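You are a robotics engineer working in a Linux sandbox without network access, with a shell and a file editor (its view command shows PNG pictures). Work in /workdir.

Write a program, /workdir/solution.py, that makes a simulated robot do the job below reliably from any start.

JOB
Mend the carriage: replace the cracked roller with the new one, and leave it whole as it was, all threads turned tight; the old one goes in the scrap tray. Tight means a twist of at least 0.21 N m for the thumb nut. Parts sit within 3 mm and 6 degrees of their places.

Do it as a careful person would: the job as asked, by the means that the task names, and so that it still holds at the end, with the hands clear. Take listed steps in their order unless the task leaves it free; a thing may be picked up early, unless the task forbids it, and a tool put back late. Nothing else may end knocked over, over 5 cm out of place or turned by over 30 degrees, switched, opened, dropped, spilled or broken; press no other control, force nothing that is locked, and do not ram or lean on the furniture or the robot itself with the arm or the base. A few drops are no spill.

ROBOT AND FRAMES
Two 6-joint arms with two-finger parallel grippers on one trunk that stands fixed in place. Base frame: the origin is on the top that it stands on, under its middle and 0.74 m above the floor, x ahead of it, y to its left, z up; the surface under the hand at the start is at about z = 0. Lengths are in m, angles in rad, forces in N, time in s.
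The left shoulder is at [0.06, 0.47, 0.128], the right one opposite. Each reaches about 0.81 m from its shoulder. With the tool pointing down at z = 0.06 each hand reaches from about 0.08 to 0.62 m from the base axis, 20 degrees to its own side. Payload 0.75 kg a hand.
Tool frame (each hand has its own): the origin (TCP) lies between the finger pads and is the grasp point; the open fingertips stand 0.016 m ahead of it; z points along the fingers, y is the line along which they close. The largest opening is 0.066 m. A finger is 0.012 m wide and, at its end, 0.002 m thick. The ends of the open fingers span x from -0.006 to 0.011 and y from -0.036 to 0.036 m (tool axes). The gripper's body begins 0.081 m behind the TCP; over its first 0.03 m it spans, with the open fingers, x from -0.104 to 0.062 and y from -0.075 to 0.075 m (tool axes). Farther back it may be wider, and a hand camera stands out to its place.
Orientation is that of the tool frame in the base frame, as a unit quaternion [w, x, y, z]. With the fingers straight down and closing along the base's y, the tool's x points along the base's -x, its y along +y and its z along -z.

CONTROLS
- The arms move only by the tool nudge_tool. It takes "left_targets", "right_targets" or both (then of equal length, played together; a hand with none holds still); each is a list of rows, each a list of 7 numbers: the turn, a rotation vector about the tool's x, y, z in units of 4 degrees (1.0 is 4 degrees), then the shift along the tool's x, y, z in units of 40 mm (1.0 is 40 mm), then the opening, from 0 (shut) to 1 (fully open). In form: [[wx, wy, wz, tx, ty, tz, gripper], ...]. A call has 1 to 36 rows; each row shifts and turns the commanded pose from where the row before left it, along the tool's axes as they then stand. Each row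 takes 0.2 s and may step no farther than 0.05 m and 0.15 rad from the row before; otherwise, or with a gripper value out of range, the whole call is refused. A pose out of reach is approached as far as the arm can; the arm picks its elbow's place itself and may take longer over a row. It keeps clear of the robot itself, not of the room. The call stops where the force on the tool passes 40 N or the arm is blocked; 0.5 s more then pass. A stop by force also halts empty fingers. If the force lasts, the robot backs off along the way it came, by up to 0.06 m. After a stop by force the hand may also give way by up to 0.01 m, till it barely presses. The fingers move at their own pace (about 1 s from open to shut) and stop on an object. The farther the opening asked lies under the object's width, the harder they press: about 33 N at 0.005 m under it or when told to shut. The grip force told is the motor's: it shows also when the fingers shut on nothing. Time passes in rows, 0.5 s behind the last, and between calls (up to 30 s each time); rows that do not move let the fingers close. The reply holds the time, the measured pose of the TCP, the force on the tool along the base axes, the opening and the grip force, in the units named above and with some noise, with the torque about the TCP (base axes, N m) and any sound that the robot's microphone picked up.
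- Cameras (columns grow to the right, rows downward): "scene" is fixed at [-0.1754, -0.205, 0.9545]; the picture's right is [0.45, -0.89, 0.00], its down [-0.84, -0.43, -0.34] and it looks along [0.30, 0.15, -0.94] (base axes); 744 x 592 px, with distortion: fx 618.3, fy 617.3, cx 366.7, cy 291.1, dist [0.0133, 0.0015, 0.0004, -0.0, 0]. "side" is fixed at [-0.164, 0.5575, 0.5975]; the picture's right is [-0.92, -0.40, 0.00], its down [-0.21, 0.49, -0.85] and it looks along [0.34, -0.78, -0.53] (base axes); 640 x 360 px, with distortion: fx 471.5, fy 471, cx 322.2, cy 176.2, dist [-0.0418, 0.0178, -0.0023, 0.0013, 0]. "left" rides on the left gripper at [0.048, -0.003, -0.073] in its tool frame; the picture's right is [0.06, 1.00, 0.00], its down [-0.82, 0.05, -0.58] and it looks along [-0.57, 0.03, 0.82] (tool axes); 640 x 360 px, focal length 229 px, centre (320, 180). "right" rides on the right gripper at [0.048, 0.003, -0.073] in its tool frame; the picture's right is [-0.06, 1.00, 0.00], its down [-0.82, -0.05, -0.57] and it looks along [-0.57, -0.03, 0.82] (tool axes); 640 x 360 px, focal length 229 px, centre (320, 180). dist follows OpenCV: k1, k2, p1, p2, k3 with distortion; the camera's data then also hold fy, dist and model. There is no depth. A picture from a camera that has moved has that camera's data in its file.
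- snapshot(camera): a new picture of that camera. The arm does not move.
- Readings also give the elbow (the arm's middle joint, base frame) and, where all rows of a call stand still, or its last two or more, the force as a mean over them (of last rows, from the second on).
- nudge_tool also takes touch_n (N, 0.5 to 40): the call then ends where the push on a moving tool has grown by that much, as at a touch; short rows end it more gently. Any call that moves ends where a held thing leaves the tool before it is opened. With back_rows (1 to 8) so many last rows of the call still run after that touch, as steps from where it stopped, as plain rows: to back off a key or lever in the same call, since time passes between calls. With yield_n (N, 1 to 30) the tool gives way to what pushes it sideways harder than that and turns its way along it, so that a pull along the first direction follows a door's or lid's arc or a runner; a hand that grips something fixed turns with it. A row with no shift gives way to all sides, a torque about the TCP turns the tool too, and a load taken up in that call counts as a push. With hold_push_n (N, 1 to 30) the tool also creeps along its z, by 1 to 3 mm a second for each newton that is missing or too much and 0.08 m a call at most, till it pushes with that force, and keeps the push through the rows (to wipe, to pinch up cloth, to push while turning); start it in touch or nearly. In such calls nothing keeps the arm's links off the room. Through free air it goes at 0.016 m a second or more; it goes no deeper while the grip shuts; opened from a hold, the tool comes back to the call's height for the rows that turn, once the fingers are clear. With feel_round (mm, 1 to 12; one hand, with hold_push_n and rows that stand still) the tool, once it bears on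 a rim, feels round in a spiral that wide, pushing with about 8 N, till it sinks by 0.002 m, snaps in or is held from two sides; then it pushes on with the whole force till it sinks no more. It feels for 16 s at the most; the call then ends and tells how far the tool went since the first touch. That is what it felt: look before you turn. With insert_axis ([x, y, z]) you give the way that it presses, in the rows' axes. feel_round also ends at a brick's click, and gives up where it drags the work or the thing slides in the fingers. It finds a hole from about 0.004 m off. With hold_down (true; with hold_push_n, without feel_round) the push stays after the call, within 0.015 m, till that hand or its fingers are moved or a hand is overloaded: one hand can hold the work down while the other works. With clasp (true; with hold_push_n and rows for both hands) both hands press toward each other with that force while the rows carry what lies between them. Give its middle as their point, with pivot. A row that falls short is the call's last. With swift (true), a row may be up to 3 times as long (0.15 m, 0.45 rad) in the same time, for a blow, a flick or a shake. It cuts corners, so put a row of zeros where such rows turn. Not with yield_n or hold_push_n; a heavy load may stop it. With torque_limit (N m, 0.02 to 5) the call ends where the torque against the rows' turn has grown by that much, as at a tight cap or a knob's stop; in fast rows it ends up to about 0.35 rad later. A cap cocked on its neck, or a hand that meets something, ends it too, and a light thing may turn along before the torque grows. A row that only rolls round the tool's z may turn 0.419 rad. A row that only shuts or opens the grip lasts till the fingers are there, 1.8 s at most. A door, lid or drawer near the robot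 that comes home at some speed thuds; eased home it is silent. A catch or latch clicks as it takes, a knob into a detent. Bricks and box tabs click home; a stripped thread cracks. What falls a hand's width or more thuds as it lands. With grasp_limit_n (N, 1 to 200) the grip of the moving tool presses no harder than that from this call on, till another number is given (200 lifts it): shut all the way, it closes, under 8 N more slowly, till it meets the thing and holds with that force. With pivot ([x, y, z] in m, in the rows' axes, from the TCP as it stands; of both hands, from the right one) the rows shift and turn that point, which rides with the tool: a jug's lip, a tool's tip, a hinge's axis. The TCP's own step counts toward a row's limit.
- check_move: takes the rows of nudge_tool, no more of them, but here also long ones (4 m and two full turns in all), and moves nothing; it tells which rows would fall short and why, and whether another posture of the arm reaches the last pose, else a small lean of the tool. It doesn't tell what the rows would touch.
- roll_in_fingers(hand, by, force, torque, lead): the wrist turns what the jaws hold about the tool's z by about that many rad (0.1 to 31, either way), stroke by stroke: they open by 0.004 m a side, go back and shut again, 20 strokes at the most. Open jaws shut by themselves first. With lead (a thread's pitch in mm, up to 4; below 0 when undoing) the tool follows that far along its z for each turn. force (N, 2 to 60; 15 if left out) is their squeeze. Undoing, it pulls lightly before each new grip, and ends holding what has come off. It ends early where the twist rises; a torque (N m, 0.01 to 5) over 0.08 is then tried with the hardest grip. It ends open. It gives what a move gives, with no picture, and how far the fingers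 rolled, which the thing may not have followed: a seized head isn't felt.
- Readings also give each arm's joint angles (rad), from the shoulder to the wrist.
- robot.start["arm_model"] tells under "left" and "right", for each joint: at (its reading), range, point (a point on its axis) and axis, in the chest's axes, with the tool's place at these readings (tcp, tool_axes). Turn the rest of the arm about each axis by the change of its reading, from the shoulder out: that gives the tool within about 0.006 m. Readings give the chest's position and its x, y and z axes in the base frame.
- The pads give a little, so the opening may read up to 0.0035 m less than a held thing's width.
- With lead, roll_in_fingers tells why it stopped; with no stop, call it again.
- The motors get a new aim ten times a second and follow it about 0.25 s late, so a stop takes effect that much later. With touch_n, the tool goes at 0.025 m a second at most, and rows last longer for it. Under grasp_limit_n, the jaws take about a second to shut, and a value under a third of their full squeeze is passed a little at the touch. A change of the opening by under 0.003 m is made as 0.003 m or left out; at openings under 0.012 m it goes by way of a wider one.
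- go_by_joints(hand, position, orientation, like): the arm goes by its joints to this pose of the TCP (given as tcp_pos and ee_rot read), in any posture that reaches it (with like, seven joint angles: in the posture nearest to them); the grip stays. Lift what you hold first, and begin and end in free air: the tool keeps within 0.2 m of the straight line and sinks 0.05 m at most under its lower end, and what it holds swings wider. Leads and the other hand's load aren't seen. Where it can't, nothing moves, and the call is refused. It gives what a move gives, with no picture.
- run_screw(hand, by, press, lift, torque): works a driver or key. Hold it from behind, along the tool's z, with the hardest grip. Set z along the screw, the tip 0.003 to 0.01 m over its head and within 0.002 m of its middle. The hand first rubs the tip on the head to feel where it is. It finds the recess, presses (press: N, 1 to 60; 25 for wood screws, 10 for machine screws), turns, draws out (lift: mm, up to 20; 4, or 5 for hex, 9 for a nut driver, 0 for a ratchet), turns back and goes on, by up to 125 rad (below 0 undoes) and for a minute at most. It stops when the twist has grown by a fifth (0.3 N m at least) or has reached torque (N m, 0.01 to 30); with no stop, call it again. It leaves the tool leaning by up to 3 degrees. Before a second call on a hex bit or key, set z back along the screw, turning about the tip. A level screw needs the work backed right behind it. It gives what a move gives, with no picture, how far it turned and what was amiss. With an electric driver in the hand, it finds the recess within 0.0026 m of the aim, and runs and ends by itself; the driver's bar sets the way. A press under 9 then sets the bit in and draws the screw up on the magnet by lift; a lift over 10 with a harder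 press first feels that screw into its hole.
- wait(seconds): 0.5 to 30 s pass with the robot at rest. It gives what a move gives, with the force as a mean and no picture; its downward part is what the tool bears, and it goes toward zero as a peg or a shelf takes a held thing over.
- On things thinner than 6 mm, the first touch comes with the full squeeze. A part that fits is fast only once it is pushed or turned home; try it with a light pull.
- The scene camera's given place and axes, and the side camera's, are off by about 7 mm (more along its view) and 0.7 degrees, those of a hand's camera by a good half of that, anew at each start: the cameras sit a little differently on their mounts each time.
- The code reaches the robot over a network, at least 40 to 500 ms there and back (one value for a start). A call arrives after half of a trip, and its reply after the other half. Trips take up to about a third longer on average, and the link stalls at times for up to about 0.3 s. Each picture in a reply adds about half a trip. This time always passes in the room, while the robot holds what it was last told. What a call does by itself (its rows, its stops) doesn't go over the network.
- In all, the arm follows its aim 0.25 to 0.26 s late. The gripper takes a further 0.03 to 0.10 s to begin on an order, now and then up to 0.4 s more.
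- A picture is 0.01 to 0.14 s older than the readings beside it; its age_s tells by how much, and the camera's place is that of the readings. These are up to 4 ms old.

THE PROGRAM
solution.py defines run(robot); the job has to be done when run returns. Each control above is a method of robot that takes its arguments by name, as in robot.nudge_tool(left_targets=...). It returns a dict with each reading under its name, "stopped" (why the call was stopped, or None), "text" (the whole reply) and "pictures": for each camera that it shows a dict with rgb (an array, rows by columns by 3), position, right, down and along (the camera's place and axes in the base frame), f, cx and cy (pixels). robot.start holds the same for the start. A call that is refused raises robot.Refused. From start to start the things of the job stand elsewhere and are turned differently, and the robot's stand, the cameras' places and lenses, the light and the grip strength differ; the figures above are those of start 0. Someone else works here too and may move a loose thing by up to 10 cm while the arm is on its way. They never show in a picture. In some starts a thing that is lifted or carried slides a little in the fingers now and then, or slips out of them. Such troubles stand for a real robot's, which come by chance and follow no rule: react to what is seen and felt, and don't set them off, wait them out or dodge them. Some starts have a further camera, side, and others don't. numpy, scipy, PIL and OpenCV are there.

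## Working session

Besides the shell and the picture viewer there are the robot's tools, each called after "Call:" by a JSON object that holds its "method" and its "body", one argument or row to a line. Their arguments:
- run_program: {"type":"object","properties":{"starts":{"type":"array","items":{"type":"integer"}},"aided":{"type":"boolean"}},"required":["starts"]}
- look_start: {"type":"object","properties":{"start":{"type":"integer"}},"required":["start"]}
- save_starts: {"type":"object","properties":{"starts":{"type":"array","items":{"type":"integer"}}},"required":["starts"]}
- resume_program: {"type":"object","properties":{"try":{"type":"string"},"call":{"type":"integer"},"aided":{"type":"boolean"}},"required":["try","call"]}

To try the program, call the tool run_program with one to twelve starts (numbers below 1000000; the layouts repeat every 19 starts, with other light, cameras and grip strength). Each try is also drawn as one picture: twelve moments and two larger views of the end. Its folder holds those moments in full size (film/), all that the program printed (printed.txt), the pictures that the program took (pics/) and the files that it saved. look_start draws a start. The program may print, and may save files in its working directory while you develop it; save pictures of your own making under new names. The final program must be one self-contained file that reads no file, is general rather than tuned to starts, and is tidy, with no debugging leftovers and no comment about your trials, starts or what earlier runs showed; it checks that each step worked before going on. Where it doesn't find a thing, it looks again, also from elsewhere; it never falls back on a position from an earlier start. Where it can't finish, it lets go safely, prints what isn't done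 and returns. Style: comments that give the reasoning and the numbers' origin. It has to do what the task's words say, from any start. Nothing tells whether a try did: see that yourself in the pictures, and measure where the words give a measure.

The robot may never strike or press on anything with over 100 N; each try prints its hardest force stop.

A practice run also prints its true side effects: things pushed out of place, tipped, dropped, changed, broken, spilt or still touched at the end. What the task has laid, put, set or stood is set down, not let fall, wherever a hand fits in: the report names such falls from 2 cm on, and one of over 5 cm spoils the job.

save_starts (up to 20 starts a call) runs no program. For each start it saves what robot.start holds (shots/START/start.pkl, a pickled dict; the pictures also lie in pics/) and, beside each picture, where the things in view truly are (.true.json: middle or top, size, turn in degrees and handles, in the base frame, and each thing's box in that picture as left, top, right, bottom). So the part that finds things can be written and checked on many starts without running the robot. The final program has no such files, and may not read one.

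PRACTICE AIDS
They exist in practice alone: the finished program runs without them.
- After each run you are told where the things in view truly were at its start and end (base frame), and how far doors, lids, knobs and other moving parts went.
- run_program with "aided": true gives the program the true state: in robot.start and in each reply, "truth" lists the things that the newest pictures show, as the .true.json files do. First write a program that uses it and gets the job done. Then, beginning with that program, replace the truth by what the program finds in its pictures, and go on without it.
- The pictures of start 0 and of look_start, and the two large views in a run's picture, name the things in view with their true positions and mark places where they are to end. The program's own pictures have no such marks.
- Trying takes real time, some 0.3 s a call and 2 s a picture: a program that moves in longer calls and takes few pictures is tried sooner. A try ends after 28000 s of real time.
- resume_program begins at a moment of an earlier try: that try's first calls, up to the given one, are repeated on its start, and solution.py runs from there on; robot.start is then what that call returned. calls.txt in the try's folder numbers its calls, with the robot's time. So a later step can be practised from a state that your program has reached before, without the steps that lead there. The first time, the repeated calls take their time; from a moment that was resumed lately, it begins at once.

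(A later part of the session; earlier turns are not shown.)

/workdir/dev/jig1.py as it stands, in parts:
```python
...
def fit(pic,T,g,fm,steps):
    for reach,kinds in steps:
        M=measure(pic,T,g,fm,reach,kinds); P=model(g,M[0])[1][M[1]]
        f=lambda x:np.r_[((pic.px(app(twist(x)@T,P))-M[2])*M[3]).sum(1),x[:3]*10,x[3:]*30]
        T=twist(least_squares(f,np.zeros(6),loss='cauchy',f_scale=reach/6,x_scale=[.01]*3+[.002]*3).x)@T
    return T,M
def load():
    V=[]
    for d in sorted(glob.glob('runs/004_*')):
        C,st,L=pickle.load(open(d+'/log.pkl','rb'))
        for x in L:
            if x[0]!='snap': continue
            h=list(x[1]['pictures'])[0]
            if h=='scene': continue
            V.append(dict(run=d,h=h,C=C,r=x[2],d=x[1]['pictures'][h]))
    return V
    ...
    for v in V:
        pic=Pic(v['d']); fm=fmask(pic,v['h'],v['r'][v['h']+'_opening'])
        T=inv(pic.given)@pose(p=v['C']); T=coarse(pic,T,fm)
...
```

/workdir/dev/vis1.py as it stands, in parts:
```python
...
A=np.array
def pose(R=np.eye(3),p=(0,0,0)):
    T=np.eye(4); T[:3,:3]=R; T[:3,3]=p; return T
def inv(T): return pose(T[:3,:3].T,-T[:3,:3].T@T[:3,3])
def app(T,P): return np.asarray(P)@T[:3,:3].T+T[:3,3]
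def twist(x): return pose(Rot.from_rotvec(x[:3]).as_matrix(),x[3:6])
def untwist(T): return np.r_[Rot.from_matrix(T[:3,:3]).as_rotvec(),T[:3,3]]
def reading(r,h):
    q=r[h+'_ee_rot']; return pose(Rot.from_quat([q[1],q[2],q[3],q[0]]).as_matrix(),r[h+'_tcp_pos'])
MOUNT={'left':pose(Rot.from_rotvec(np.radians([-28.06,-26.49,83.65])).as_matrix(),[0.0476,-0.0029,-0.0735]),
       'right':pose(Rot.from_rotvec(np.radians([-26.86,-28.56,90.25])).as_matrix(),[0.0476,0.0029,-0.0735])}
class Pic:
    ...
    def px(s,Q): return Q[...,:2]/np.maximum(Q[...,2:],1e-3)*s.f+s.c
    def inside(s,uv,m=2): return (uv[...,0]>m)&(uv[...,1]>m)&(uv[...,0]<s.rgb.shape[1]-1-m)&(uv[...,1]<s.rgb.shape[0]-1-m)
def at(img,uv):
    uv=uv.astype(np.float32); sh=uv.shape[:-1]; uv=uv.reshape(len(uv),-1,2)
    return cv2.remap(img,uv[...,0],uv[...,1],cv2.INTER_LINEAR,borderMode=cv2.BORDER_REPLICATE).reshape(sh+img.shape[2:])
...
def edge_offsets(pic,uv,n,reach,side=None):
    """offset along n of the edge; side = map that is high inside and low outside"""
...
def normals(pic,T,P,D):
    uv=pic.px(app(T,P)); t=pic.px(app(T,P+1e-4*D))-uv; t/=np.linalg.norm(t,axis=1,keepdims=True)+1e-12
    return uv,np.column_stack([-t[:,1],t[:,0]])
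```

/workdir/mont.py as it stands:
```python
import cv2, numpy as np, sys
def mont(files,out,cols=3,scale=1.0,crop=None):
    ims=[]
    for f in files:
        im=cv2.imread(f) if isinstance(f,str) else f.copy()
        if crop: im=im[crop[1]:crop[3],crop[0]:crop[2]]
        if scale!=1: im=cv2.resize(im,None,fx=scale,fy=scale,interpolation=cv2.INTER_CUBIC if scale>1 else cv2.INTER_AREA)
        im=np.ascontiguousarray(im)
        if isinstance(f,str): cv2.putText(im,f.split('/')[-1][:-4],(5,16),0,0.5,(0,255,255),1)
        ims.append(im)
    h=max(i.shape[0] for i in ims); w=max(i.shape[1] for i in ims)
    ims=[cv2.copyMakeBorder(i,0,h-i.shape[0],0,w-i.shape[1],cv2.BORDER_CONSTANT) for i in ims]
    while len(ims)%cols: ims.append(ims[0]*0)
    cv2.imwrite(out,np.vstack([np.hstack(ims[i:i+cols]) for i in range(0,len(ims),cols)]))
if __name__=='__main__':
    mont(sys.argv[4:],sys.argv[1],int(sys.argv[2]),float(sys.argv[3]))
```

```bash
cd /workdir; cat > dev/kin1.py <<'EOF'
import sys; sys.path.insert(0,'dev')
from jig1 import *
g,V=pickle.load(open('dev/V2.pkl','rb'))
np.set_printoptions(suppress=True,precision=2,linewidth=200)
J=[0,1,3,4,5,6]
class Kin:
    def __init__(s,st,h):
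        m=st['arm_model'][h]; o=A(st['chest position'])
        s.at=A(m['at'])[J]; s.pt=A(m['point'])[J]+o; s.ax=A(m['axis'])[J]; s.ax/=np.linalg.norm(s.ax,axis=1,keepdims=True)
        u,_,v=np.linalg.svd(A(m['tool_axes']).T); s.T0=pose(u@v,A(m['tcp'])+o)
    def fk(s,q):
        T=np.eye(4)
        for R,p in zip(Rot.from_rotvec(s.ax*(q-s.at)[:,None]).as_matrix(),s.pt): T=T@pose(R,p-R@p)
        return T@s.T0
if __name__=='__main__':
  out={}
  for run in sorted({v['run'] for v in V}):
    C,st,L=pickle.load(open(run+'/log.pkl','rb'))
    for h in('right','left'):
        k=Kin(st,h); W=[v for v in V if v['run']==run and v['h']==h]
        qs=[A(v['r'][h+'_joint angles'])[J] for v in W]
        e=A([untwist(inv(k.fk(q))@reading(v['r'],h)) for q,v in zip(qs,W)])
        e2=A([untwist(inv(Pic(v['d']).given@inv(MOUNT[h]))@reading(v['r'],h)) for q,v in zip(qs,W)])
        def f(x):
            R=[]
            for q,v in zip(qs,W):
                given=Pic.__new__(Pic); d=v['d']; u,_,vv=np.linalg.svd(np.column_stack([d['right'],d['down'],d['along']])); given=pose(u@vv,d['position'])
                pred=k.fk(q+x[:6])@inv(k.fk(q))@reading(v['r'],h)@twist(x[6:12])@MOUNT[h]@inv(MOUNT[h])
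                meas=pose(p=C)@inv(v['T'])@inv(MOUNT[h])
                e=untwist(inv(meas)@pred); R.append(np.r_[np.degrees(e[:3])*3,e[3:]*1000])
            return np.r_[np.concatenate(R),x[:6]/0.05*.3,x[6:9]/0.007*.3,x[9:12]/0.004*.3]
        s=least_squares(f,np.zeros(12),x_scale=0.01); r=s.fun[:-12].reshape(-1,6)
        print(run[-3:],h,'fk err',np.abs(e[:,3:]).max()*1000, 'given-vs-reading',e2[:,3:].std(0)*1000,'\n  dq',np.degrees(s.x[:6]),'mount',np.degrees(s.x[6:9]),s.x[9:]*1000,'rms deg',r[:,:3].std(0)/3,'mm',r[:,3:].std(0))
        out[run,h]=s.x
  pickle.dump(out,open('dev/mounts.pkl','wb'))
EOF
time python3 dev/kin1.py
```

```text
rt1 right fk err 0.7036074788469154 given-vs-reading [0.34 0.32 0.11] 
  dq [ 1.6   0.04  0.46 -2.84 -2.11  2.  ] mount [-0.33 -0.35  0.04] [ 3.05  1.29 -8.93] rms deg [0.1  0.07 0.08] mm [0.3  0.51 0.18]
rt1 left fk err 0.5969985407792977 given-vs-reading [0.22 0.39 0.1 ] 
  dq [-0.5   0.39  0.09  0.07  0.6  -0.32] mount [-0.12  0.35  0.02] [-1.32  1.2   2.9 ] rms deg [0.08 0.05 0.05] mm [0.2  0.37 0.27]
t14 right fk err 0.6119544748263428 given-vs-reading [0.22 0.38 0.14] 
  dq [ 1.53  0.28  0.75 -2.17 -2.62  1.21] mount [0.39 0.11 0.05] [-0.52 -2.46 -9.65] rms deg [0.11 0.1  0.06] mm [0.38 0.41 0.22]
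t14 left fk err 0.8041831694469287 given-vs-reading [0.28 0.24 0.09] 
  dq [ 2.15  0.21  0.5  -3.98 -2.5  -1.29] mount [-0.2  -0.26  0.  ] [-6.39 -0.98 -2.18] rms deg [0.06 0.08 0.06] mm [0.28 0.42 0.11]
rt3 right fk err 0.6544445834618801 given-vs-reading [0.22 0.28 0.14] 
  dq [ 2.42 -0.21  0.96 -3.83 -3.64 -0.76] mount [ 0.04 -0.35 -0.02] [-0.57  2.54 -2.2 ] rms deg [0.1  0.07 0.07] mm [0.3  0.63 0.12]
rt3 left fk err 0.6971338313113418 given-vs-reading [0.32 0.36 0.17] 
  dq [-1.17  0.08  0.47  1.34  0.45 -0.8 ] mount [ 0.03 -0.   -0.  ] [ 1.71  0.89 -4.05] rms deg [0.07 0.06 0.07] mm [0.3  0.6  0.25]
rt5 right fk err 0.8359408774349097 given-vs-reading [0.26 0.33 0.09] 
  dq [ 0.92 -0.13  0.65 -2.11 -1.76  0.37] mount [-0.1   0.23 -0.01] [-5.16  0.62 -3.33] rms deg [0.37 1.49 0.11] mm [2.74 0.44 2.23]
rt5 left fk err 0.8158733245247074 given-vs-reading [0.31 0.16 0.18] 
  dq [-0.11 -0.4   1.12  2.27 -2.14  2.55] mount [-0.1   0.46 -0.05] [ 5.49  1.34 -4.53] rms deg [0.11 0.11 0.04] mm [0.16 0.24 0.33]
real	0m3.681s
user	0m3.366s
sys	0m0.387s
```

```bash
cd /workdir; python3 - <<'EOF'
import sys; sys.path.insert(0,'dev')
from jig1 import *
g,V=pickle.load(open('dev/V2.pkl','rb'))
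np.set_printoptions(suppress=True,precision=1,linewidth=200)
for v in V[66:77]:
    cam=pose(p=v['C'])@inv(v['T']); tool=cam@inv(MOUNT[v['h']]); rd=reading(v['r'],v['h'])
    print(v['run'][-3:],v['h'][0],'dp',(tool[:3,3]-rd[:3,3])*1000,'dr',np.degrees(Rot.from_matrix(tool[:3,:3]@rd[:3,:3].T).as_rotvec()), v['r']['right_contact_force'])
from mont import mont
mont([V[i]['d']['rgb'][...,::-1] for i in (66,67,68)],'view/a.png',3)
EOF
```

```text
rt5 r dp [4.6 3.8 0.8] dr [ 0.7 -2.9  0.5] [-1.2, -4.0, -1.0]
rt5 r dp [14.3  4.8  8.3] dr [1.7 2.5 1.3] [-0.4, 1.5, 0.8]
rt5 r dp [4.2 3.9 0.7] dr [ 0.6 -2.8  1.1] [-0.1, 2.6, 0.4]
rt5 r dp [3.8 2.3 0.8] dr [ 0.3 -3.1  1.1] [1.8, 2.9, -0.5]
rt5 r dp [3.9 5.6 0.8] dr [ 0.6 -2.6  1.1] [0.0, 1.6, 0.4]
rt5 r dp [2.2 7.8 0.6] dr [ 0.6 -2.5  1. ] [0.2, 2.2, 0.0]
rt5 r dp [-0.   8.4  0.2] dr [ 0.5 -2.2  1.1] [0.8, 0.7, -0.2]
rt5 r dp [-3.   7.5  0.3] dr [ 0.1 -2.1  1.1] [0.7, 0.2, 0.1]
rt5 r dp [3.8 4.3 0.7] dr [ 0.5 -2.9  0.8] [-1.1, -4.9, -0.5]
rt5 r dp [4.4 6.  0.8] dr [ 0.3 -2.4  1.4] [1.5, 3.0, 0.3]
rt5 r dp [1.8 6.7 1.2] dr [ 0.  -2.1  1.8] [0.1, 0.9, 1.1]
```

View /workdir/view/a.png

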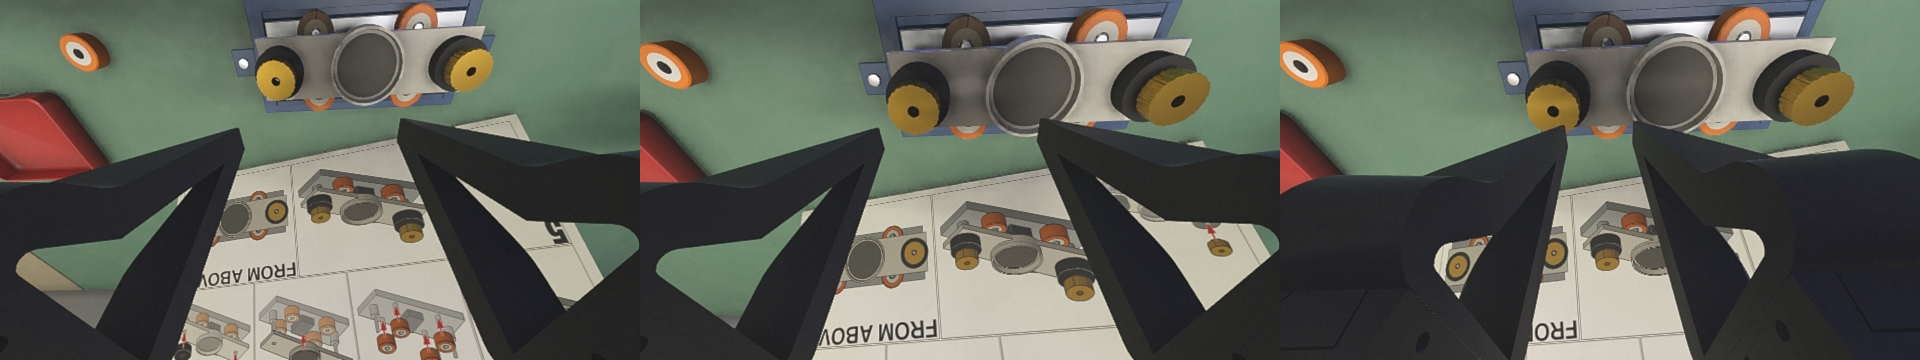

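```bash
cd /workdir; cat > dev/fing1.py <<'EOF'
import sys; sys.path.insert(0,'dev')
from jig1 import *
np.set_printoptions(suppress=True,precision=2,linewidth=200)
g,V=pickle.load(open('dev/V2.pkl','rb')); mounts=pickle.load(open('dev/mounts.pkl','rb'))
Lp=dict(A=(248.3,135.3),C=(253.3,154.3),B=(100,184.5),D=(198,325),E=(203,196),F=(155,235),G=(97,241.5),H=(86,267),I=(128,305))
Rp=dict(A=(398.7,125.5),C=(396,147.5),B=(562,160.5),D=(468,321),E=(455,186),F=(505,217.5),G=(570,222),H=(584,247),I=(543,290))
def ray(u): return MOUNT['right'][:3,:3]@A([(u[0]-320)/229.3,(u[1]-180)/229.3,1])
o=MOUNT['right'][:3,3]; S=A([1,-1,1]); X={}
for k in Lp:
    a,b=ray(Rp[k]),ray(Lp[k])*S; t=np.linalg.lstsq(np.c_[a,-b],o*S-o,rcond=None)[0]
    # both rays start almost at one point: take the depth from the expected y instead
    X[k]=(a,b)
def tri(k,y=None,x=None):
    a,b=X[k]; P=[]
    for d,oo in((a,o),(b,o*S)):
        P.append(oo+d*((y-oo[1])/d[1] if y else (x-oo[0])/d[0]))
    return np.mean(P,0)
P0=dict(A=tri('A',y=.0335),C=tri('C',y=.033),D=tri('D',y=.033))
for k in 'BEFGHI': P0[k]=tri(k,x=0.012)
for k in P0: P0[k]=P0[k]-(0,.033,0); print(k,P0[k]*1000)
names=list(P0); X0=A([P0[k] for k in names])
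EDG=[('B','A'),('A','C'),('C','D'),('E','F'),('F','G'),('H','I')]
NS=[24,6,24,8,8,8]
def fmodel(X,op):
    P=[];D=[]
    for s in(1,-1):
        for (a,b),n in zip(EDG,NS):
            a,b=[(X[names.index(k)]+(0,op/2,0))*(1,s,1) for k in(a,b)]
            t=np.linspace(.15,.85,n)[:,None] if n<10 else np.linspace(.04,.96,n)[:,None]
            P.append(a+(b-a)*t); D.append(np.tile((b-a)/np.linalg.norm(b-a)*(-s),(n,1)))
    return np.vstack(P),np.vstack(D)
groups={}
for v in V:
    groups.setdefault((v['run'],v['h']),[]).append((v['d'],v['r'][v['h']+'_opening']))
for k in groups: groups[k]=[groups[k][i] for i in(1,2,6)]
for s in range(19):
    if s in(12,1,3,5,14): continue
    r=pickle.load(open(f'shots/{s}/start.pkl','rb'))
    for h in('left','right'): groups[s,h]=[(r['pictures'][h],r[h+'_opening'])]
def prep(d):
    p=Pic(d); L=np.log(cv2.GaussianBlur(p.rgb,(0,0),0.8).mean(2)+5); p.dark=np.clip((np.percentile(L[200:],30)+0.55-L)/0.35,0,1).astype(np.float32)*2-1; return p
groups={k:[(prep(d),0.066 if op>0.06 else 0.42*0.066) for d,op in G] for k,G in groups.items()}
def meas(pic,T,X,op,reach):
    P,D=fmodel(X,op); uv,n=normals(pic,T,P,D); o_,s,q=edge_offsets(pic,uv,n,reach,pic.dark)
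    ok=(q>.3)&(s>2)&pic.inside(uv,4); return np.where(ok)[0],(uv+n*o_[:,None])[ok],n[ok]
def res(pic,T,X,op,M): return ((pic.px(app(T,fmodel(X,op)[0][M[0]]))-M[1])*M[2]).sum(1)
def Tof(k,x): return inv(twist(x)@MOUNT[k[1]])
def prior(k,x):
    if k in mounts:
        m=mounts[k][6:]; return np.r_[(x[:2]-m[:2])/.003,x[2]/.004,(x[3:5]-m[3:5])/.0004,x[5]/.004]*0.7
    return np.r_[x[:3]/.005,x[3:]/.004]*0.7
st={k:np.zeros(6) for k in groups}; X=X0.copy()
for it,reach in enumerate([30,25,20,15,12,8,6,4,3,3,2,2,2]):
    H=np.eye(X.size)/.004**2*.3; b=(X-X0).ravel()/.004**2*.3; meds=[]
    for k,G in groups.items():
        Ms=[meas(p,Tof(k,st[k]),X,op,reach) for p,op in G]
        f=lambda x,X=X:np.r_[np.concatenate([res(p,Tof(k,x),X,op,M) for (p,op),M in zip(G,Ms)]),prior(k,x)]
        x=st[k]
        for j in range(3):
            r=f(x); Jp=np.column_stack([(f(x+e*1e-5)-r)/1e-5 for e in np.eye(6)]); w=1/(1+(r/(reach/5))**2); w[-6:]=4
            x=x-np.linalg.solve(Jp.T@(Jp*w[:,None]),Jp.T@(w*r))
        st[k]=x; r=f(x); meds.append(np.median(np.abs(r[:-6])))
        Jg=np.column_stack([(f(x,X+e.reshape(X.shape)*1e-5)-r)/1e-5 for e in np.eye(X.size)])
        Sg=Jg-Jp@np.linalg.solve(Jp.T@(Jp*w[:,None]),Jp.T@(Jg*w[:,None])); H+=Sg.T@(Sg*w[:,None]); b+=Sg.T@(w*r)
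    X=X-np.linalg.solve(H,b).reshape(X.shape); print(reach,np.round(np.median(meds),2),np.round(max(meds),2))
for k,x in zip(names,X): print(k,x*1000)
for k in mounts: print(k,np.degrees(st[k][:3]),st[k][3:]*1000,'|',np.degrees(mounts[k][6:9]),mounts[k][9:]*1000)
a=A(list(st.values())); print('mean',np.degrees(a[:,:3].mean(0)),a[:,3:].mean(0)*1000,'std',np.degrees(a[:,:3].std(0)),a[:,3:].std(0)*1000, 'max',np.abs(a[:,3:]).max(0)*1000)
pickle.dump((names,X,st),open('dev/fing.pkl','wb'))
ims=[]
for k in list(groups)[:3]+list(groups)[-3:]:
    p,op=groups[k][-1 if len(groups[k])==1 else 1]; im=(255*(p.rgb[...,::-1]/255)**.6).astype(np.uint8).copy()
    for u in p.px(app(Tof(k,st[k]),fmodel(X,op)[0])): cv2.circle(im,tuple(np.round(u).astype(int)),1,(0,0,255),-1)
    ims.append(im)
from mont import mont
mont(ims,'view/a.png',3)
EOF
cp mont.py dev/; time python3 dev/fing1.py
```

```text
A [ 7.04  0.5  22.41]
C [-2.27  0.   20.74]
D [-13.2    0.   -47.77]
B [ 12.    32.26 -19.36]
E [ 12.    -1.2  -27.78]
F [ 12.     3.69 -39.8 ]
G [ 12.    15.24 -41.34]
H [ 12.   12.4 -47.4]
I [ 12.    -0.66 -54.81]
30 8.98 16.34
25 11.47 18.62
20 4.79 12.09
15 4.35 8.72
12 3.77 6.63
8 2.01 4.58
6 1.54 3.92
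4 1.15 4.73
3 1.21 3.18
3 nan 3.47
2 nan 2.84
2 0.61 3.07
2 0.4 2.93
A [-5.95 -3.47 16.9 ]
C [-9.71 -6.32  9.21]
D [ -5.99  -7.05 -47.23]
B [  6.54  29.88 -23.37]
E [ 17.71  -3.53 -29.47]
F [ 14.34   0.88 -42.42]
G [ 14.22  15.32 -44.77]
H [  8.67   0.34 -46.09]
I [  5.8    1.24 -53.98]
('runs/004_start1', 'right') [-0.31 -0.37 -0.02] [ 3.14  1.46 -1.76] | [-0.33 -0.35  0.04] [ 3.05  1.29 -8.93]
('runs/004_start1', 'left') [-0.13  0.35  0.02] [-1.3   1.18  0.94] | [-0.12  0.35  0.02] [-1.32  1.2   2.9 ]
('runs/004_start14', 'right') [ 0.4   0.11 -0.01] [-0.5  -2.45  1.27] | [0.39 0.11 0.05] [-0.52 -2.46 -9.65]
('runs/004_start14', 'left') [-0.2  -0.26  0.  ] [-6.33 -0.94  2.2 ] | [-0.2  -0.26  0.  ] [-6.39 -0.98 -2.18]
('runs/004_start3', 'right') [ 0.03 -0.35  0.01] [-0.59  2.53 -1.07] | [ 0.04 -0.35 -0.02] [-0.57  2.54 -2.2 ]
('runs/004_start3', 'left') [0.03 0.   0.01] [ 1.65  0.9  -1.8 ] | [ 0.03 -0.   -0.  ] [ 1.71  0.89 -4.05]
('runs/004_start5', 'right') [-0.1   0.22 -0.02] [-5.11  0.61 -0.24] | [-0.1   0.23 -0.01] [-5.16  0.62 -3.33]
('runs/004_start5', 'left') [-0.1   0.45 -0.01] [5.51 1.33 0.59] | [-0.1   0.46 -0.05] [ 5.49  1.34 -4.53]
mean [-0.01  0.01  0.  ] [ 0.19 -0.    0.27] std [0.1  0.14 0.01] [2.33 2.13 1.77] max [6.33 7.72 6.13]
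numpy/_core/fromnumeric.py:3860: RuntimeWarning: Mean of empty slice.
  return _methods._mean(a, axis=axis, dtype=dtype,
numpy/_core/_methods.py:144: RuntimeWarning: invalid value encountered in scalar divide
  ret = ret.dtype.type(ret / rcount)

real	0m14.193s
user	0m13.186s
sys	0m0.708s
```

View /workdir/view/a.png

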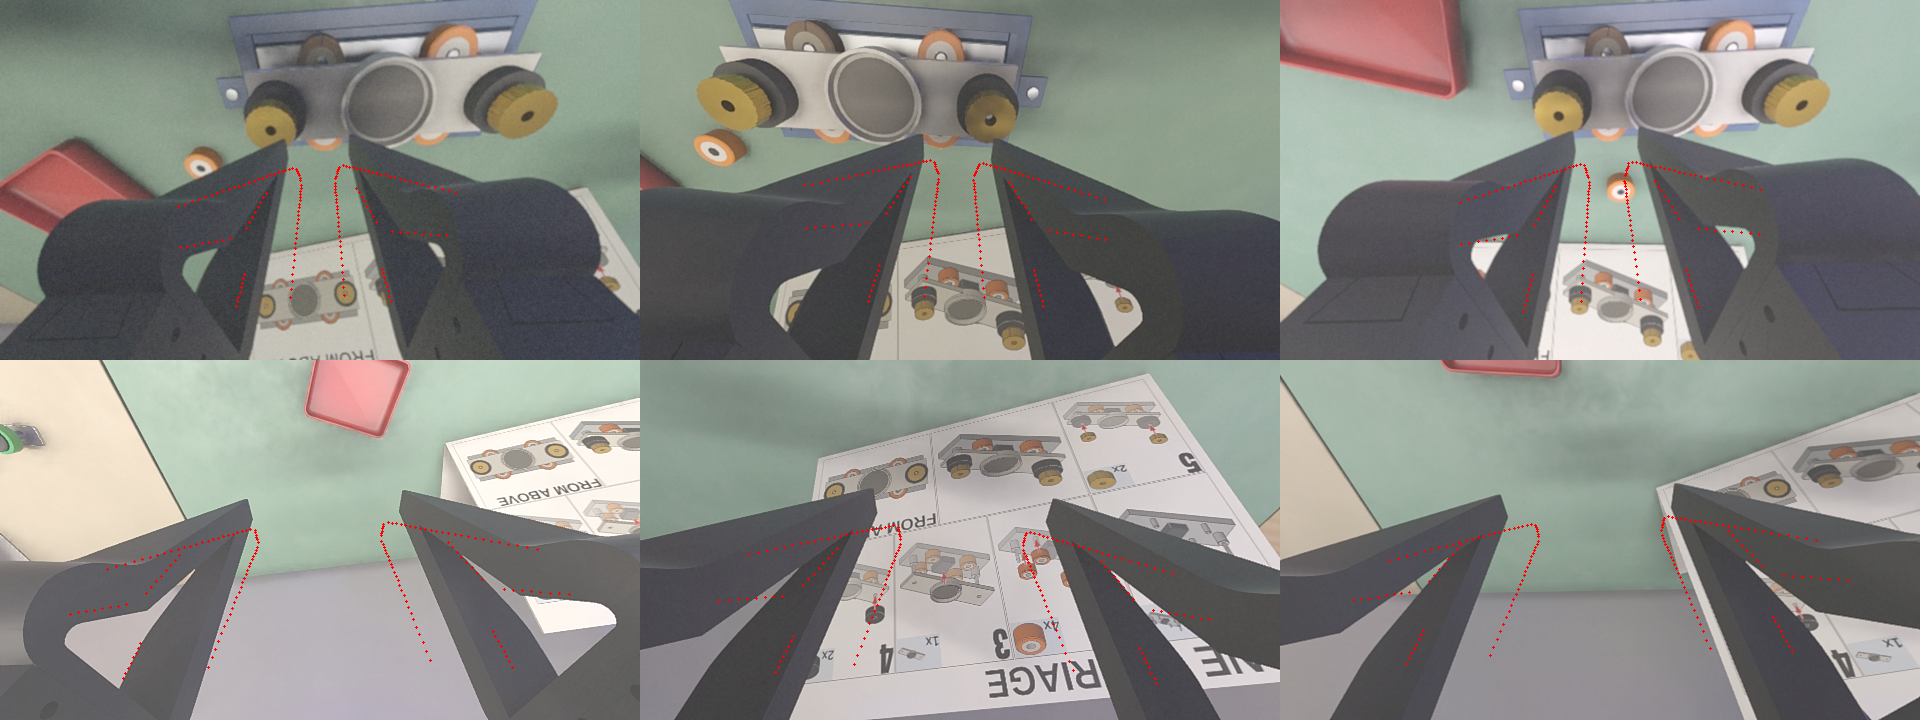

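```bash
cd /workdir; python3 - <<'EOF'
s=open('dev/fing1.py').read()
s=s.replace("*(-s),","*s,").replace("for k in 'BEFGHI': P0[k]=tri(k,x=0.012)","for k in 'EFGHI': P0[k]=tri(k,y=0.033)\nP0['B']=tri('B',x=0.012)\nfor k in P0: P0[k]=P0[k]-(0,0,0.005)")
s=s.replace("for k in P0: P0[k]=P0[k]-(0,.033,0); print(k,P0[k]*1000)","for k in P0: P0[k]=P0[k]-(0,.033,0)")
s=s.replace("        x=st[k]\n","""        if it==0:
            p,op=G[0]; P,D=fmodel(X,op); best=[]
            for dx in np.arange(-.009,.0091,.0015):
              for dy in np.arange(-.006,.0061,.001):
                for dz in np.arange(-.012,.0121,.002):
                    x=A([0,0,0,dx,dy,dz]); uv,n=normals(p,Tof(k,x),P,D)
                    best.append(((at(p.dark,(uv-4*n)[:,None])-at(p.dark,(uv+4*n)[:,None])).sum(),tuple(x)))
            st[k]=A(max(best)[1]); Ms=[meas(p,Tof(k,st[k]),X,op,reach) for p,op in G]
        x=st[k]
""").replace("[30,25,20,15,12,8,6,4,3,3,2,2,2]","[12,12,8,6,4,3,3,2,2,2,2,2]")
open('dev/fing1.py','w').write(s)
EOF
time python3 dev/fing1.py
```

```text
12 0.43 0.9
12 0.28 0.71
8 0.17 0.24
6 0.13 0.27
4 0.17 0.42
3 0.16 0.32
3 0.14 0.32
2 0.14 0.32
2 0.14 0.36
2 0.14 0.27
2 0.14 0.28
2 0.14 0.29
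A [ 7.95  0.58 16.53]
C [-2.02  0.18 15.49]
D [-25.1    6.59 -47.93]
E [  6.74   6.1  -32.02]
F [  9.13   7.03 -43.62]
G [ 23.04   7.99 -58.29]
H [ 23.14   7.66 -56.43]
I [ 13.96   8.04 -56.37]
B [ 16.46  21.12 -27.65]
('runs/004_start1', 'right') [-0.4  -0.33  0.09] [ 3.19  0.93 -5.37] | [-0.33 -0.35  0.04] [ 3.05  1.29 -8.93]
('runs/004_start1', 'left') [-0.1   0.32  0.17] [-1.59  1.04  4.49] | [-0.12  0.35  0.02] [-1.32  1.2   2.9 ]
('runs/004_start14', 'right') [0.33 0.2  0.13] [-0.56 -2.78 -5.09] | [0.39 0.11 0.05] [-0.52 -2.46 -9.65]
('runs/004_start14', 'left') [-0.12 -0.34 -0.16] [-6.29 -0.76  0.86] | [-0.2  -0.26  0.  ] [-6.39 -0.98 -2.18]
('runs/004_start3', 'right') [-0.03 -0.31 -0.03] [-0.37  2.21  0.58] | [ 0.04 -0.35 -0.02] [-0.57  2.54 -2.2 ]
('runs/004_start3', 'left') [0.05 0.01 0.17] [ 1.25  0.52 -2.69] | [ 0.03 -0.   -0.  ] [ 1.71  0.89 -4.05]
('runs/004_start5', 'right') [-0.23 -0.09 -0.14] [-4.58 -0.22 -1.4 ] | [-0.1   0.23 -0.01] [-5.16  0.62 -3.33]
('runs/004_start5', 'left') [-0.08  0.38  0.02] [ 5.4   1.34 -1.78] | [-0.1   0.46 -0.05] [ 5.49  1.34 -4.53]
mean [ 0.02  0.03 -0.04] [-0.51 -0.35 -0.02] std [0.18 0.21 0.18] [3.89 2.28 4.6 ] max [9.   5.   9.98]
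real	0m19.701s
user	0m19.032s
sys	0m0.643s
```

View /workdir/view/a.png

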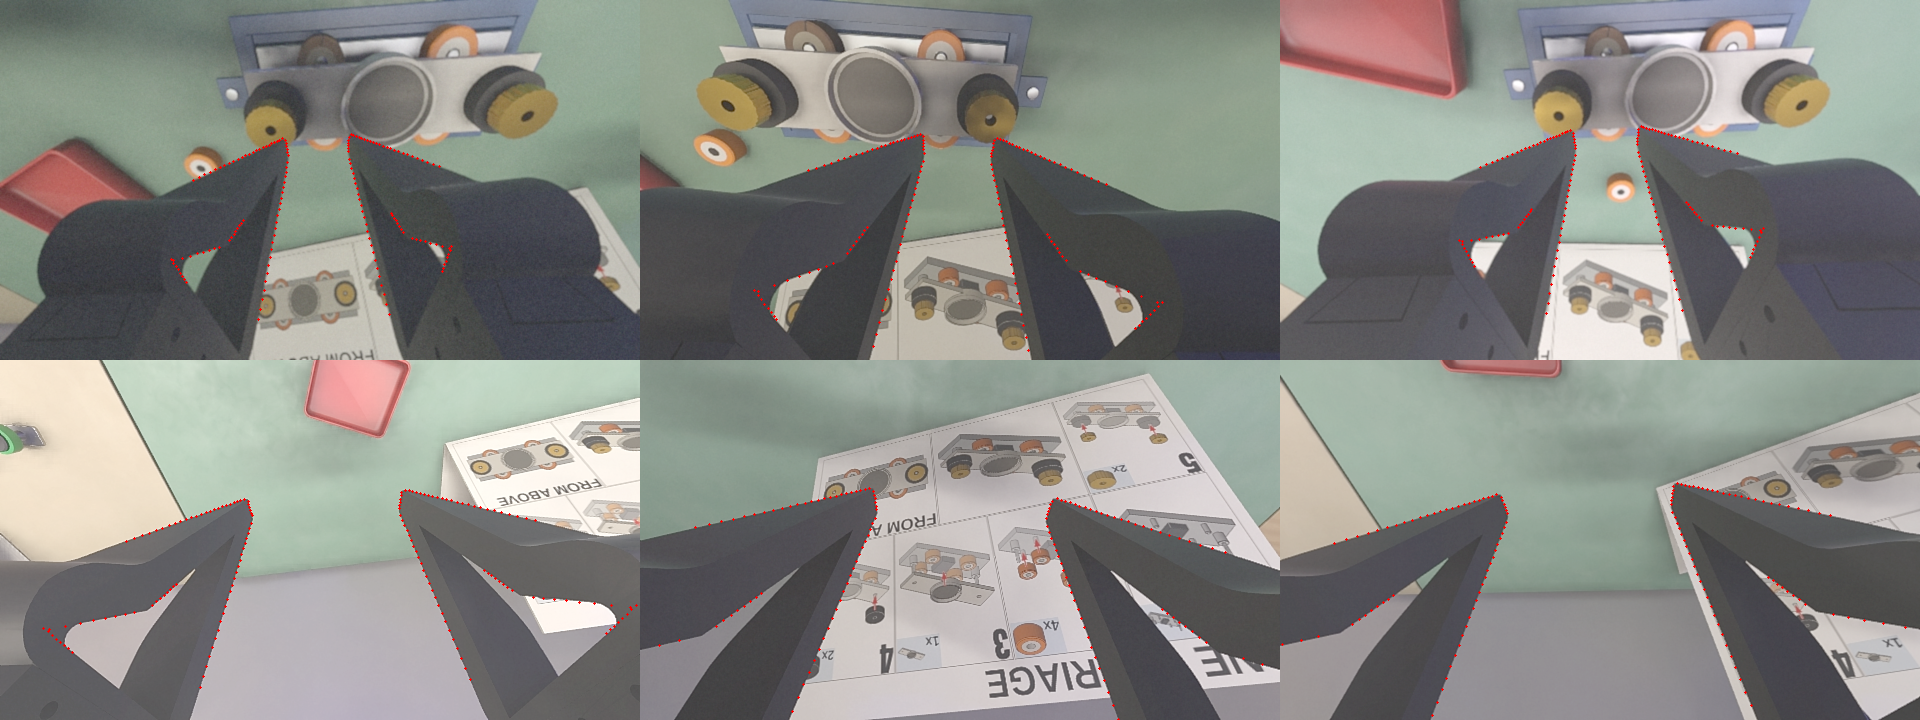

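```bash
cd /workdir; cat > dev/fric1.py <<'EOF'
import sys; sys.path.insert(0,'dev')
from kin1 import *
np.set_printoptions(suppress=True,precision=1,linewidth=200)
def ik(k,T,q):
    for _ in range(8):
        F=k.fk(q); Jm=np.column_stack([untwist(inv(F)@k.fk(q+e*1e-5))/1e-5 for e in np.eye(6)])
        q=q+np.linalg.solve(Jm,untwist(inv(F)@T))
    return q
for run in ['runs/004_start1','runs/004_start3']:
    C,st,L=pickle.load(open(run+'/log.pkl','rb'))
    prev={h:A(st[h+'_joint angles'])[J] for h in('left','right')}
    for x in L:
        if x[0]!='move': continue
        _,r,h,p,R=x; k=Kin(st,h); q=A(r[h+'_joint angles'])[J]; qc=ik(k,pose(R,p),q)
        if run[-1]=='1' or h=='right': print(h[0],'moved',np.round((qc-prev[h])*1000).astype(int),'err mrad',(q-qc)*1000); 
        prev[h]=qc
EOF
python3 dev/fric1.py
python3 - <<'EOF'
import sys,re; sys.path.insert(0,'/workdir/dev')
import os; os.chdir('/workdir')
src=open('dev/fric1.py').read().split('for run in')[0]; exec(src)
L=pickle.load(open('runs/003_start0/log.pkl','rb')); st=pickle.load(open('shots/0/start.pkl','rb')); k=Kin(st,'right')
lines=[l for l in open('runs/003_start0/printed.txt') if l.startswith(('left','right'))]
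M=[x[1] for x in L if x[0]=='move']
for l,r in list(zip(lines,M))[2:36]:
    p=A([float(x) for x in re.search(r'\[(.*?)\]',l).group(1).split()]); q=A(r['right_joint angles'])[J]; qc=ik(k,pose(np.diag([-1.,1,-1]),p),q)
    print(np.round(qc[[0,1,2,4,5]]*1000),(q-qc)*1000)
EOF
```

```text
l moved [-366 -839  870    0  -52 -360] err mrad [-3.9  0.8 -3.6  6.5 -6.7 -7.2]
r moved [-157 -614  540   -2   51 -153] err mrad [ 3.5  0.6 -3.3  1.6 -6.6 -0.7]
r moved [  748   994 -1004     0     9   748] err mrad [ -0.3   3.5   4.3 -10.8   1.3  -3.5]
r moved [  -5  -39  249    0 -210   -5] err mrad [  2.9  28.4 -11.8 -10.8   5.6   3.8]
r moved [0 0 0 0 0 0] err mrad [  2.9  19.4   2.2 -12.8  -3.4   3.8]
r moved [  0   0   0   0   0 400] err mrad [  2.9  19.7   1.8 -10.8   1.   -7.2]
r moved [   0    0   -1    0    1 -800] err mrad [  2.8  17.2  -0.5 -12.6   3.1  12.7]
r moved [   0    0    0    0    0 -600] err mrad [  2.6  17.1  -4.3 -14.2   8.8   8.5]
r moved [   0    0    0    0    0 -570] err mrad [  2.5  17.2  -4.4 -13.8   4.8   6.3]
r moved [   0    0    1    0   -1 -730] err mrad [  2.3  17.5  -4.9 -15.4   0.4  10.1]
r moved [  23  225 -394    1  168 2323] err mrad [ -5.1  10.3 -12.4 -14.8  13.3  -6.3]
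r moved [-149 -488  806    0 -317 -949] err mrad [  8.5  22.4 -12.  -12.3   4.2  12.4]
r moved [ -19   23  200    0 -223 -419] err mrad [  3.1  -3.1  -8.2 -10.    1.9   2.9]
r moved [-599 -715  142    0  572  601] err mrad [  5.5  -4.4  15.7   1.6 -10.6  -7.7]
l moved [ 670  560 -346    0 -215  670] err mrad [ 3.2 -9.  11.9 -5.8 -2.   0.1]
l moved [  -9   10  175    0 -185   -9] err mrad [ 7.9 -8.8 -7.2 -5.9 -0.   6.9]
l moved [0 0 0 0 0 0] err mrad [ 7.9 -8.8 -0.2 -7.9 -5.   6.9]
l moved [  0   0   0   0   0 400] err mrad [ 5.9 -6.7 -0.4 -7.9 -8.7  3.9]
l moved [   0    0    0    0    1 -800] err mrad [ 5.9 -5.   0.9 -7.7 -7.3 14.8]
l moved [   0    0    0    0    0 -600] err mrad [ 5.7 -5.   1.1 -9.2 -2.6 12.5]
l moved [   0    0    0    0    0 -570] err mrad [ 4.6 -5.   1.  -4.7 -2.5  7.2]
l moved [   0    0    0    0    0 -730] err mrad [ 4.5 -4.9  0.9 -9.3 -7.1 10. ]
l moved [  39  150 -211    2   62 2339] err mrad [-1.6 -7.5 13.3 -9.9 -4.8 -0.7]
l moved [ -228  -364   475    -1  -111 -1028] err mrad [ 4.2  5.3 -3.2 -3.2 -4.6  8. ]
l moved [ -34   53  184    0 -237 -434] err mrad [  7.5 -11.6  -3.4  -4.8  -6.5  14.1]
l moved [-439 -408 -278    1  686  761] err mrad [ -2.9  -6.2  28.4   8.5 -17.7 -14.2]
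r moved [-334 -692  751   -3  -78 -328] err mrad [-2.6 -0.5 -2.   4.6 -6.9 -4.9]
r moved [  749   993 -1002     0     8   749] err mrad [ 0.7  3.  -0.3 -7.8  4.3 -1.7]
r moved [  -5  -39  249    0 -210   -5] err mrad [  5.8  27.6 -12.   -7.8   3.4   3.6]
r moved [0 0 0 0 0 0] err mrad [  4.8  25.6 -10.   -7.8   3.4   3.6]
r moved [  0   0   0   0   0 400] err mrad [ 4.9 24.7 -8.2 -7.8  1.7 -7.3]
r moved [   0    0    0    0    1 -800] err mrad [ 4.8 22.6 -7.9 -7.6  4.1 10.6]
r moved [   0    0    0    0    0 -600] err mrad [ 4.7 22.6 -7.9 -7.3  5.8  6.4]
r moved [   0    0    0    0    0 -570] err mrad [  4.6  20.7 -10.1  -8.8   2.9   2.3]
r moved [   0    0    0    0    0 -730] err mrad [ 4.6 20.9 -8.5 -9.4  6.3  8.2]
r moved [  24  225 -393    1  168 2324] err mrad [ -2.1   2.1  -1.8 -10.8   6.8  -6.5]
r moved [-149 -488  804    0 -316 -949] err mrad [  5.6  18.6 -11.9  -7.3   4.8   8.4]
r moved [ -19   23  200    0 -223 -419] err mrad [ 5.3 -6.  -8.1 -7.   0.5 10.1]
r moved [-600 -714  141    0  573  600] err mrad [ -0.6   1.5  14.    8.6  -8.9 -16.9]
[1295.  438. 1282. 1422. 1294.] [ 1.6 18.8 -6.1 -7.8  6.4  2.5]
[1295.  435. 1288. 1419. 1294.] [ 2.2 19.4 -8.7 -9.8  6.5  3.1]
[1294.  431. 1293. 1417. 1293.] [ 2.8 20.9 -8.4 -9.8  6.7  3.7]
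[1294.  428. 1299. 1415. 1293.] [  3.3  22.3 -14.   -9.8   8.8   4.3]
[1293.  424. 1305. 1413. 1292.] [  3.9  22.8 -12.5  -9.8   8.8   4.8]
[1293.  421. 1310. 1411. 1292.] [  4.5  22.3 -10.1  -9.8   5.9   5.4]
[1292.  417. 1316. 1409. 1291.] [  5.1  22.7 -13.6  -9.8   6.    6. ]
[1291.  414. 1321. 1407. 1290.] [  5.7  22.2 -12.   -9.8   5.    6.6]
[1291.  410. 1326. 1405. 1290.] [  6.3  25.6 -15.5  -9.8   7.    7.2]
[1291.  414. 1321. 1407. 1290.] [  5.7  21.2 -10.   -9.8   5.    6.6]
[1292.  417. 1316. 1409. 1291.] [ 3.1 17.7 -4.6 -9.8  3.   6. ]
[1293.  421. 1310. 1411. 1292.] [ 2.5 14.3  0.9 -9.8  2.9  5.4]
[1293.  424. 1305. 1413. 1292.] [ 1.9 10.8  4.5 -9.8  3.8  4.8]
[1294.  428. 1299. 1415. 1293.] [ 1.3  7.3  3.  -9.8  3.8  4.3]
[1294.  431. 1293. 1417. 1293.] [ 0.8  3.9 -1.4 -9.8  4.7  3.7]
[1295.  435. 1288. 1419. 1294.] [ 0.2  1.4 -1.7 -9.8  8.5  3.1]
[1295.  438. 1282. 1422. 1294.] [-0.4  1.8 -1.1 -9.8  6.4  2.5]
[1293.  439. 1280. 1422. 1292.] [ 1.6  2.8  0.5 -9.8  5.8  4.5]
[1291.  440. 1279. 1423. 1290.] [ 3.6  1.8  0.1 -9.8  5.2  6.6]
[1289.  441. 1277. 1423. 1288.] [ 5.7  0.8  1.8 -9.8  4.5  6.6]
[1287.  442. 1276. 1424. 1286.] [ 7.7 -0.2  3.4 -9.8  3.9  6.6]
[1285.  443. 1274. 1425. 1284.] [ 7.7 -0.2  2.1 -9.8  4.3  7.6]
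[1283.  444. 1272. 1425. 1282.] [ 9.7 -1.3  1.8 -9.8  3.6  9.6]
[1281.  445. 1271. 1426. 1280.] [ 6.7 -2.3  3.5 -9.8  3.   7.6]
[1279.  446. 1269. 1427. 1278.] [ 5.7 -3.4  5.2 -9.8  4.3  6.6]
[1281.  445. 1271. 1426. 1280.] [ 3.7 -2.3  1.5 -9.8  5.   4.6]
[1283.  444. 1272. 1425. 1282.] [ 1.7 -1.3 -0.2 -9.8  3.6  2.6]
[1285.  443. 1274. 1425. 1284.] [-0.3  1.8 -1.9 -9.8  4.3  0.6]
[1287.  442. 1276. 1424. 1286.] [-2.3  2.8 -3.6 -9.8  4.9 -1.4]
[1289.  441. 1277. 1423. 1288.] [-4.3  3.8 -5.2 -9.8  5.5 -3.4]
[1291.  440. 1279. 1423. 1290.] [-6.4  4.8 -6.9 -9.8  5.2 -4.4]
[1293.  439. 1280. 1422. 1292.] [-3.4  5.8 -8.5 -9.8  6.8 -2.5]
[1295.  438. 1282. 1422. 1294.] [ -3.4   6.8 -10.1  -9.8   6.4  -2.5]
[1295.  455. 1340. 1347. 1294.] [ -3.4   8.  -23.5  -9.8  12.7  -2.4]
```

```bash
cd /workdir; cat > dev/t1.py <<'EOF'
import sys; sys.path.insert(0,'dev')
from jig1 import *
np.set_printoptions(suppress=True,precision=2,linewidth=200)
g,V=pickle.load(open('dev/V2.pkl','rb'))
for kinds in (['jig'],['jig','chas'],['jig','chas','roll']):
    E=[]
    for i,v in enumerate(V):
        pic=Pic(v['d']); T,M=fit(pic,v['T'],g,v['fm'],[(3,kinds),(2,kinds)])
        P=A([0,-.07 if v['h']=='right' else .07,.065]); e=app(inv(v['T'])@T,P)-P; E.append(np.linalg.norm(e[:2])*1000)
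    E=A(E).reshape(-1,11); print(kinds,np.median(E,0),np.percentile(E,85,axis=0))
# colours
for v in V[1::11]:
    pic=Pic(v['d']); T=v['T']; o=[]
    for n,P in dict(jig=(-.044,-.03,.006),jig2=(0.005,-.118 if v['h']=='right' else .118,.004),nutR=(0.008,-.07,.073),nutL=(.008,.07,.073),roll=(-.036,.04,.034),crack=(-.036,-.04,.034),deck=(-.01,.04,.043),buf=(-.019,-.07 if v['h']=='right' else .07,.05)).items():
        u=pic.px(app(T,A([P])))[:,None]; o.append(f"{n} {at(pic.a,u)[0,0]:.2f} {at(pic.b,u)[0,0]:.2f} {at(pic.l,u)[0,0]:.1f}")
    print(pic.ref,' | '.join(o))
EOF
python3 dev/t1.py
```

```text
['jig'] [0.32 0.25 0.35 0.52 0.42 0.35 0.24 0.43 0.38 0.55 0.71] [0.38 0.44 0.44 0.92 0.6  1.07 0.49 0.87 0.71 0.68 1.5 ]
['jig', 'chas'] [0.17 0.35 0.25 0.35 0.33 0.28 0.27 0.38 0.19 0.2  1.69] [0.32 0.89 0.37 0.72 0.5  0.46 0.43 0.49 0.36 0.29 3.02]
['jig', 'chas', 'roll'] [0.15 0.15 0.08 0.1  0.14 0.16 0.08 0.12 0.09 0.11 0.63] [0.19 0.24 0.11 0.21 0.16 0.25 0.11 0.19 0.11 0.17 0.81]
[-0.19 -0.18  4.77] jig 0.14 0.30 -0.2 | jig2 0.10 0.30 -0.3 | nutR 0.42 -0.59 -0.2 | nutL 0.42 -0.51 -0.3 | roll 0.67 -0.34 0.0 | crack 0.33 0.07 -0.8 | deck 0.22 0.11 0.3 | buf 0.17 0.23 -1.3
[-0.16 -0.19  4.8 ] jig 0.12 0.29 -0.1 | jig2 0.09 0.37 -0.4 | nutR 0.41 -0.67 -0.1 | nutL 0.40 -0.34 -0.8 | roll 0.66 -0.24 -0.1 | crack 0.37 0.01 -0.5 | deck 0.23 0.17 -0.4 | buf 0.19 0.24 -1.2
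[-0.17 -0.11  5.11] jig 0.14 0.28 -0.3 | jig2 0.11 0.31 -0.4 | nutR 0.44 -0.66 -0.3 | nutL 0.43 -0.60 -0.3 | roll 0.65 -0.31 -0.1 | crack 0.38 0.01 -0.8 | deck 0.22 0.11 0.2 | buf 0.22 0.17 -1.3
[-0.18 -0.11  5.07] jig 0.13 0.29 -0.3 | jig2 0.08 0.37 -0.4 | nutR 0.43 -0.69 -0.1 | nutL 0.42 -0.44 -0.7 | roll 0.76 -0.33 -0.8 | crack 0.37 0.01 -0.7 | deck 0.24 0.10 -0.3 | buf 0.23 0.23 -1.3
[-0.21 -0.09  4.94] jig 0.11 0.32 -0.6 | jig2 0.11 0.33 -0.3 | nutR 0.45 -0.62 -0.3 | nutL 0.43 -0.53 -0.4 | roll 0.69 -0.30 -0.2 | crack 0.36 0.06 -1.1 | deck 0.23 0.10 0.2 | buf 0.18 0.19 -1.3
[-0.17 -0.1   4.89] jig 0.13 0.29 -0.2 | jig2 0.10 0.35 -0.4 | nutR 0.45 -0.68 -0.1 | nutL 0.40 -0.53 -0.5 | roll 0.66 -0.25 -0.1 | crack 0.37 0.02 -0.5 | deck 0.27 0.11 -0.3 | buf 0.19 0.21 -1.2
[-0.18 -0.18  4.92] jig 0.13 0.28 -0.2 | jig2 0.08 0.32 -0.3 | nutR 0.27 0.12 -1.3 | nutL 0.42 -0.57 -0.2 | roll 0.67 -0.32 -0.6 | crack 0.39 0.01 -0.7 | deck 0.22 0.11 0.2 | buf 0.23 0.12 -0.3
[-0.17 -0.19  4.9 ] jig 0.12 0.29 -0.1 | jig2 0.08 0.35 -0.4 | nutR 0.43 -0.69 -0.0 | nutL 0.41 -0.35 -0.7 | roll 0.68 -0.26 -0.2 | crack 0.38 -0.01 -0.5 | deck 0.25 0.10 -0.3 | buf 0.19 0.27 -1.2
```

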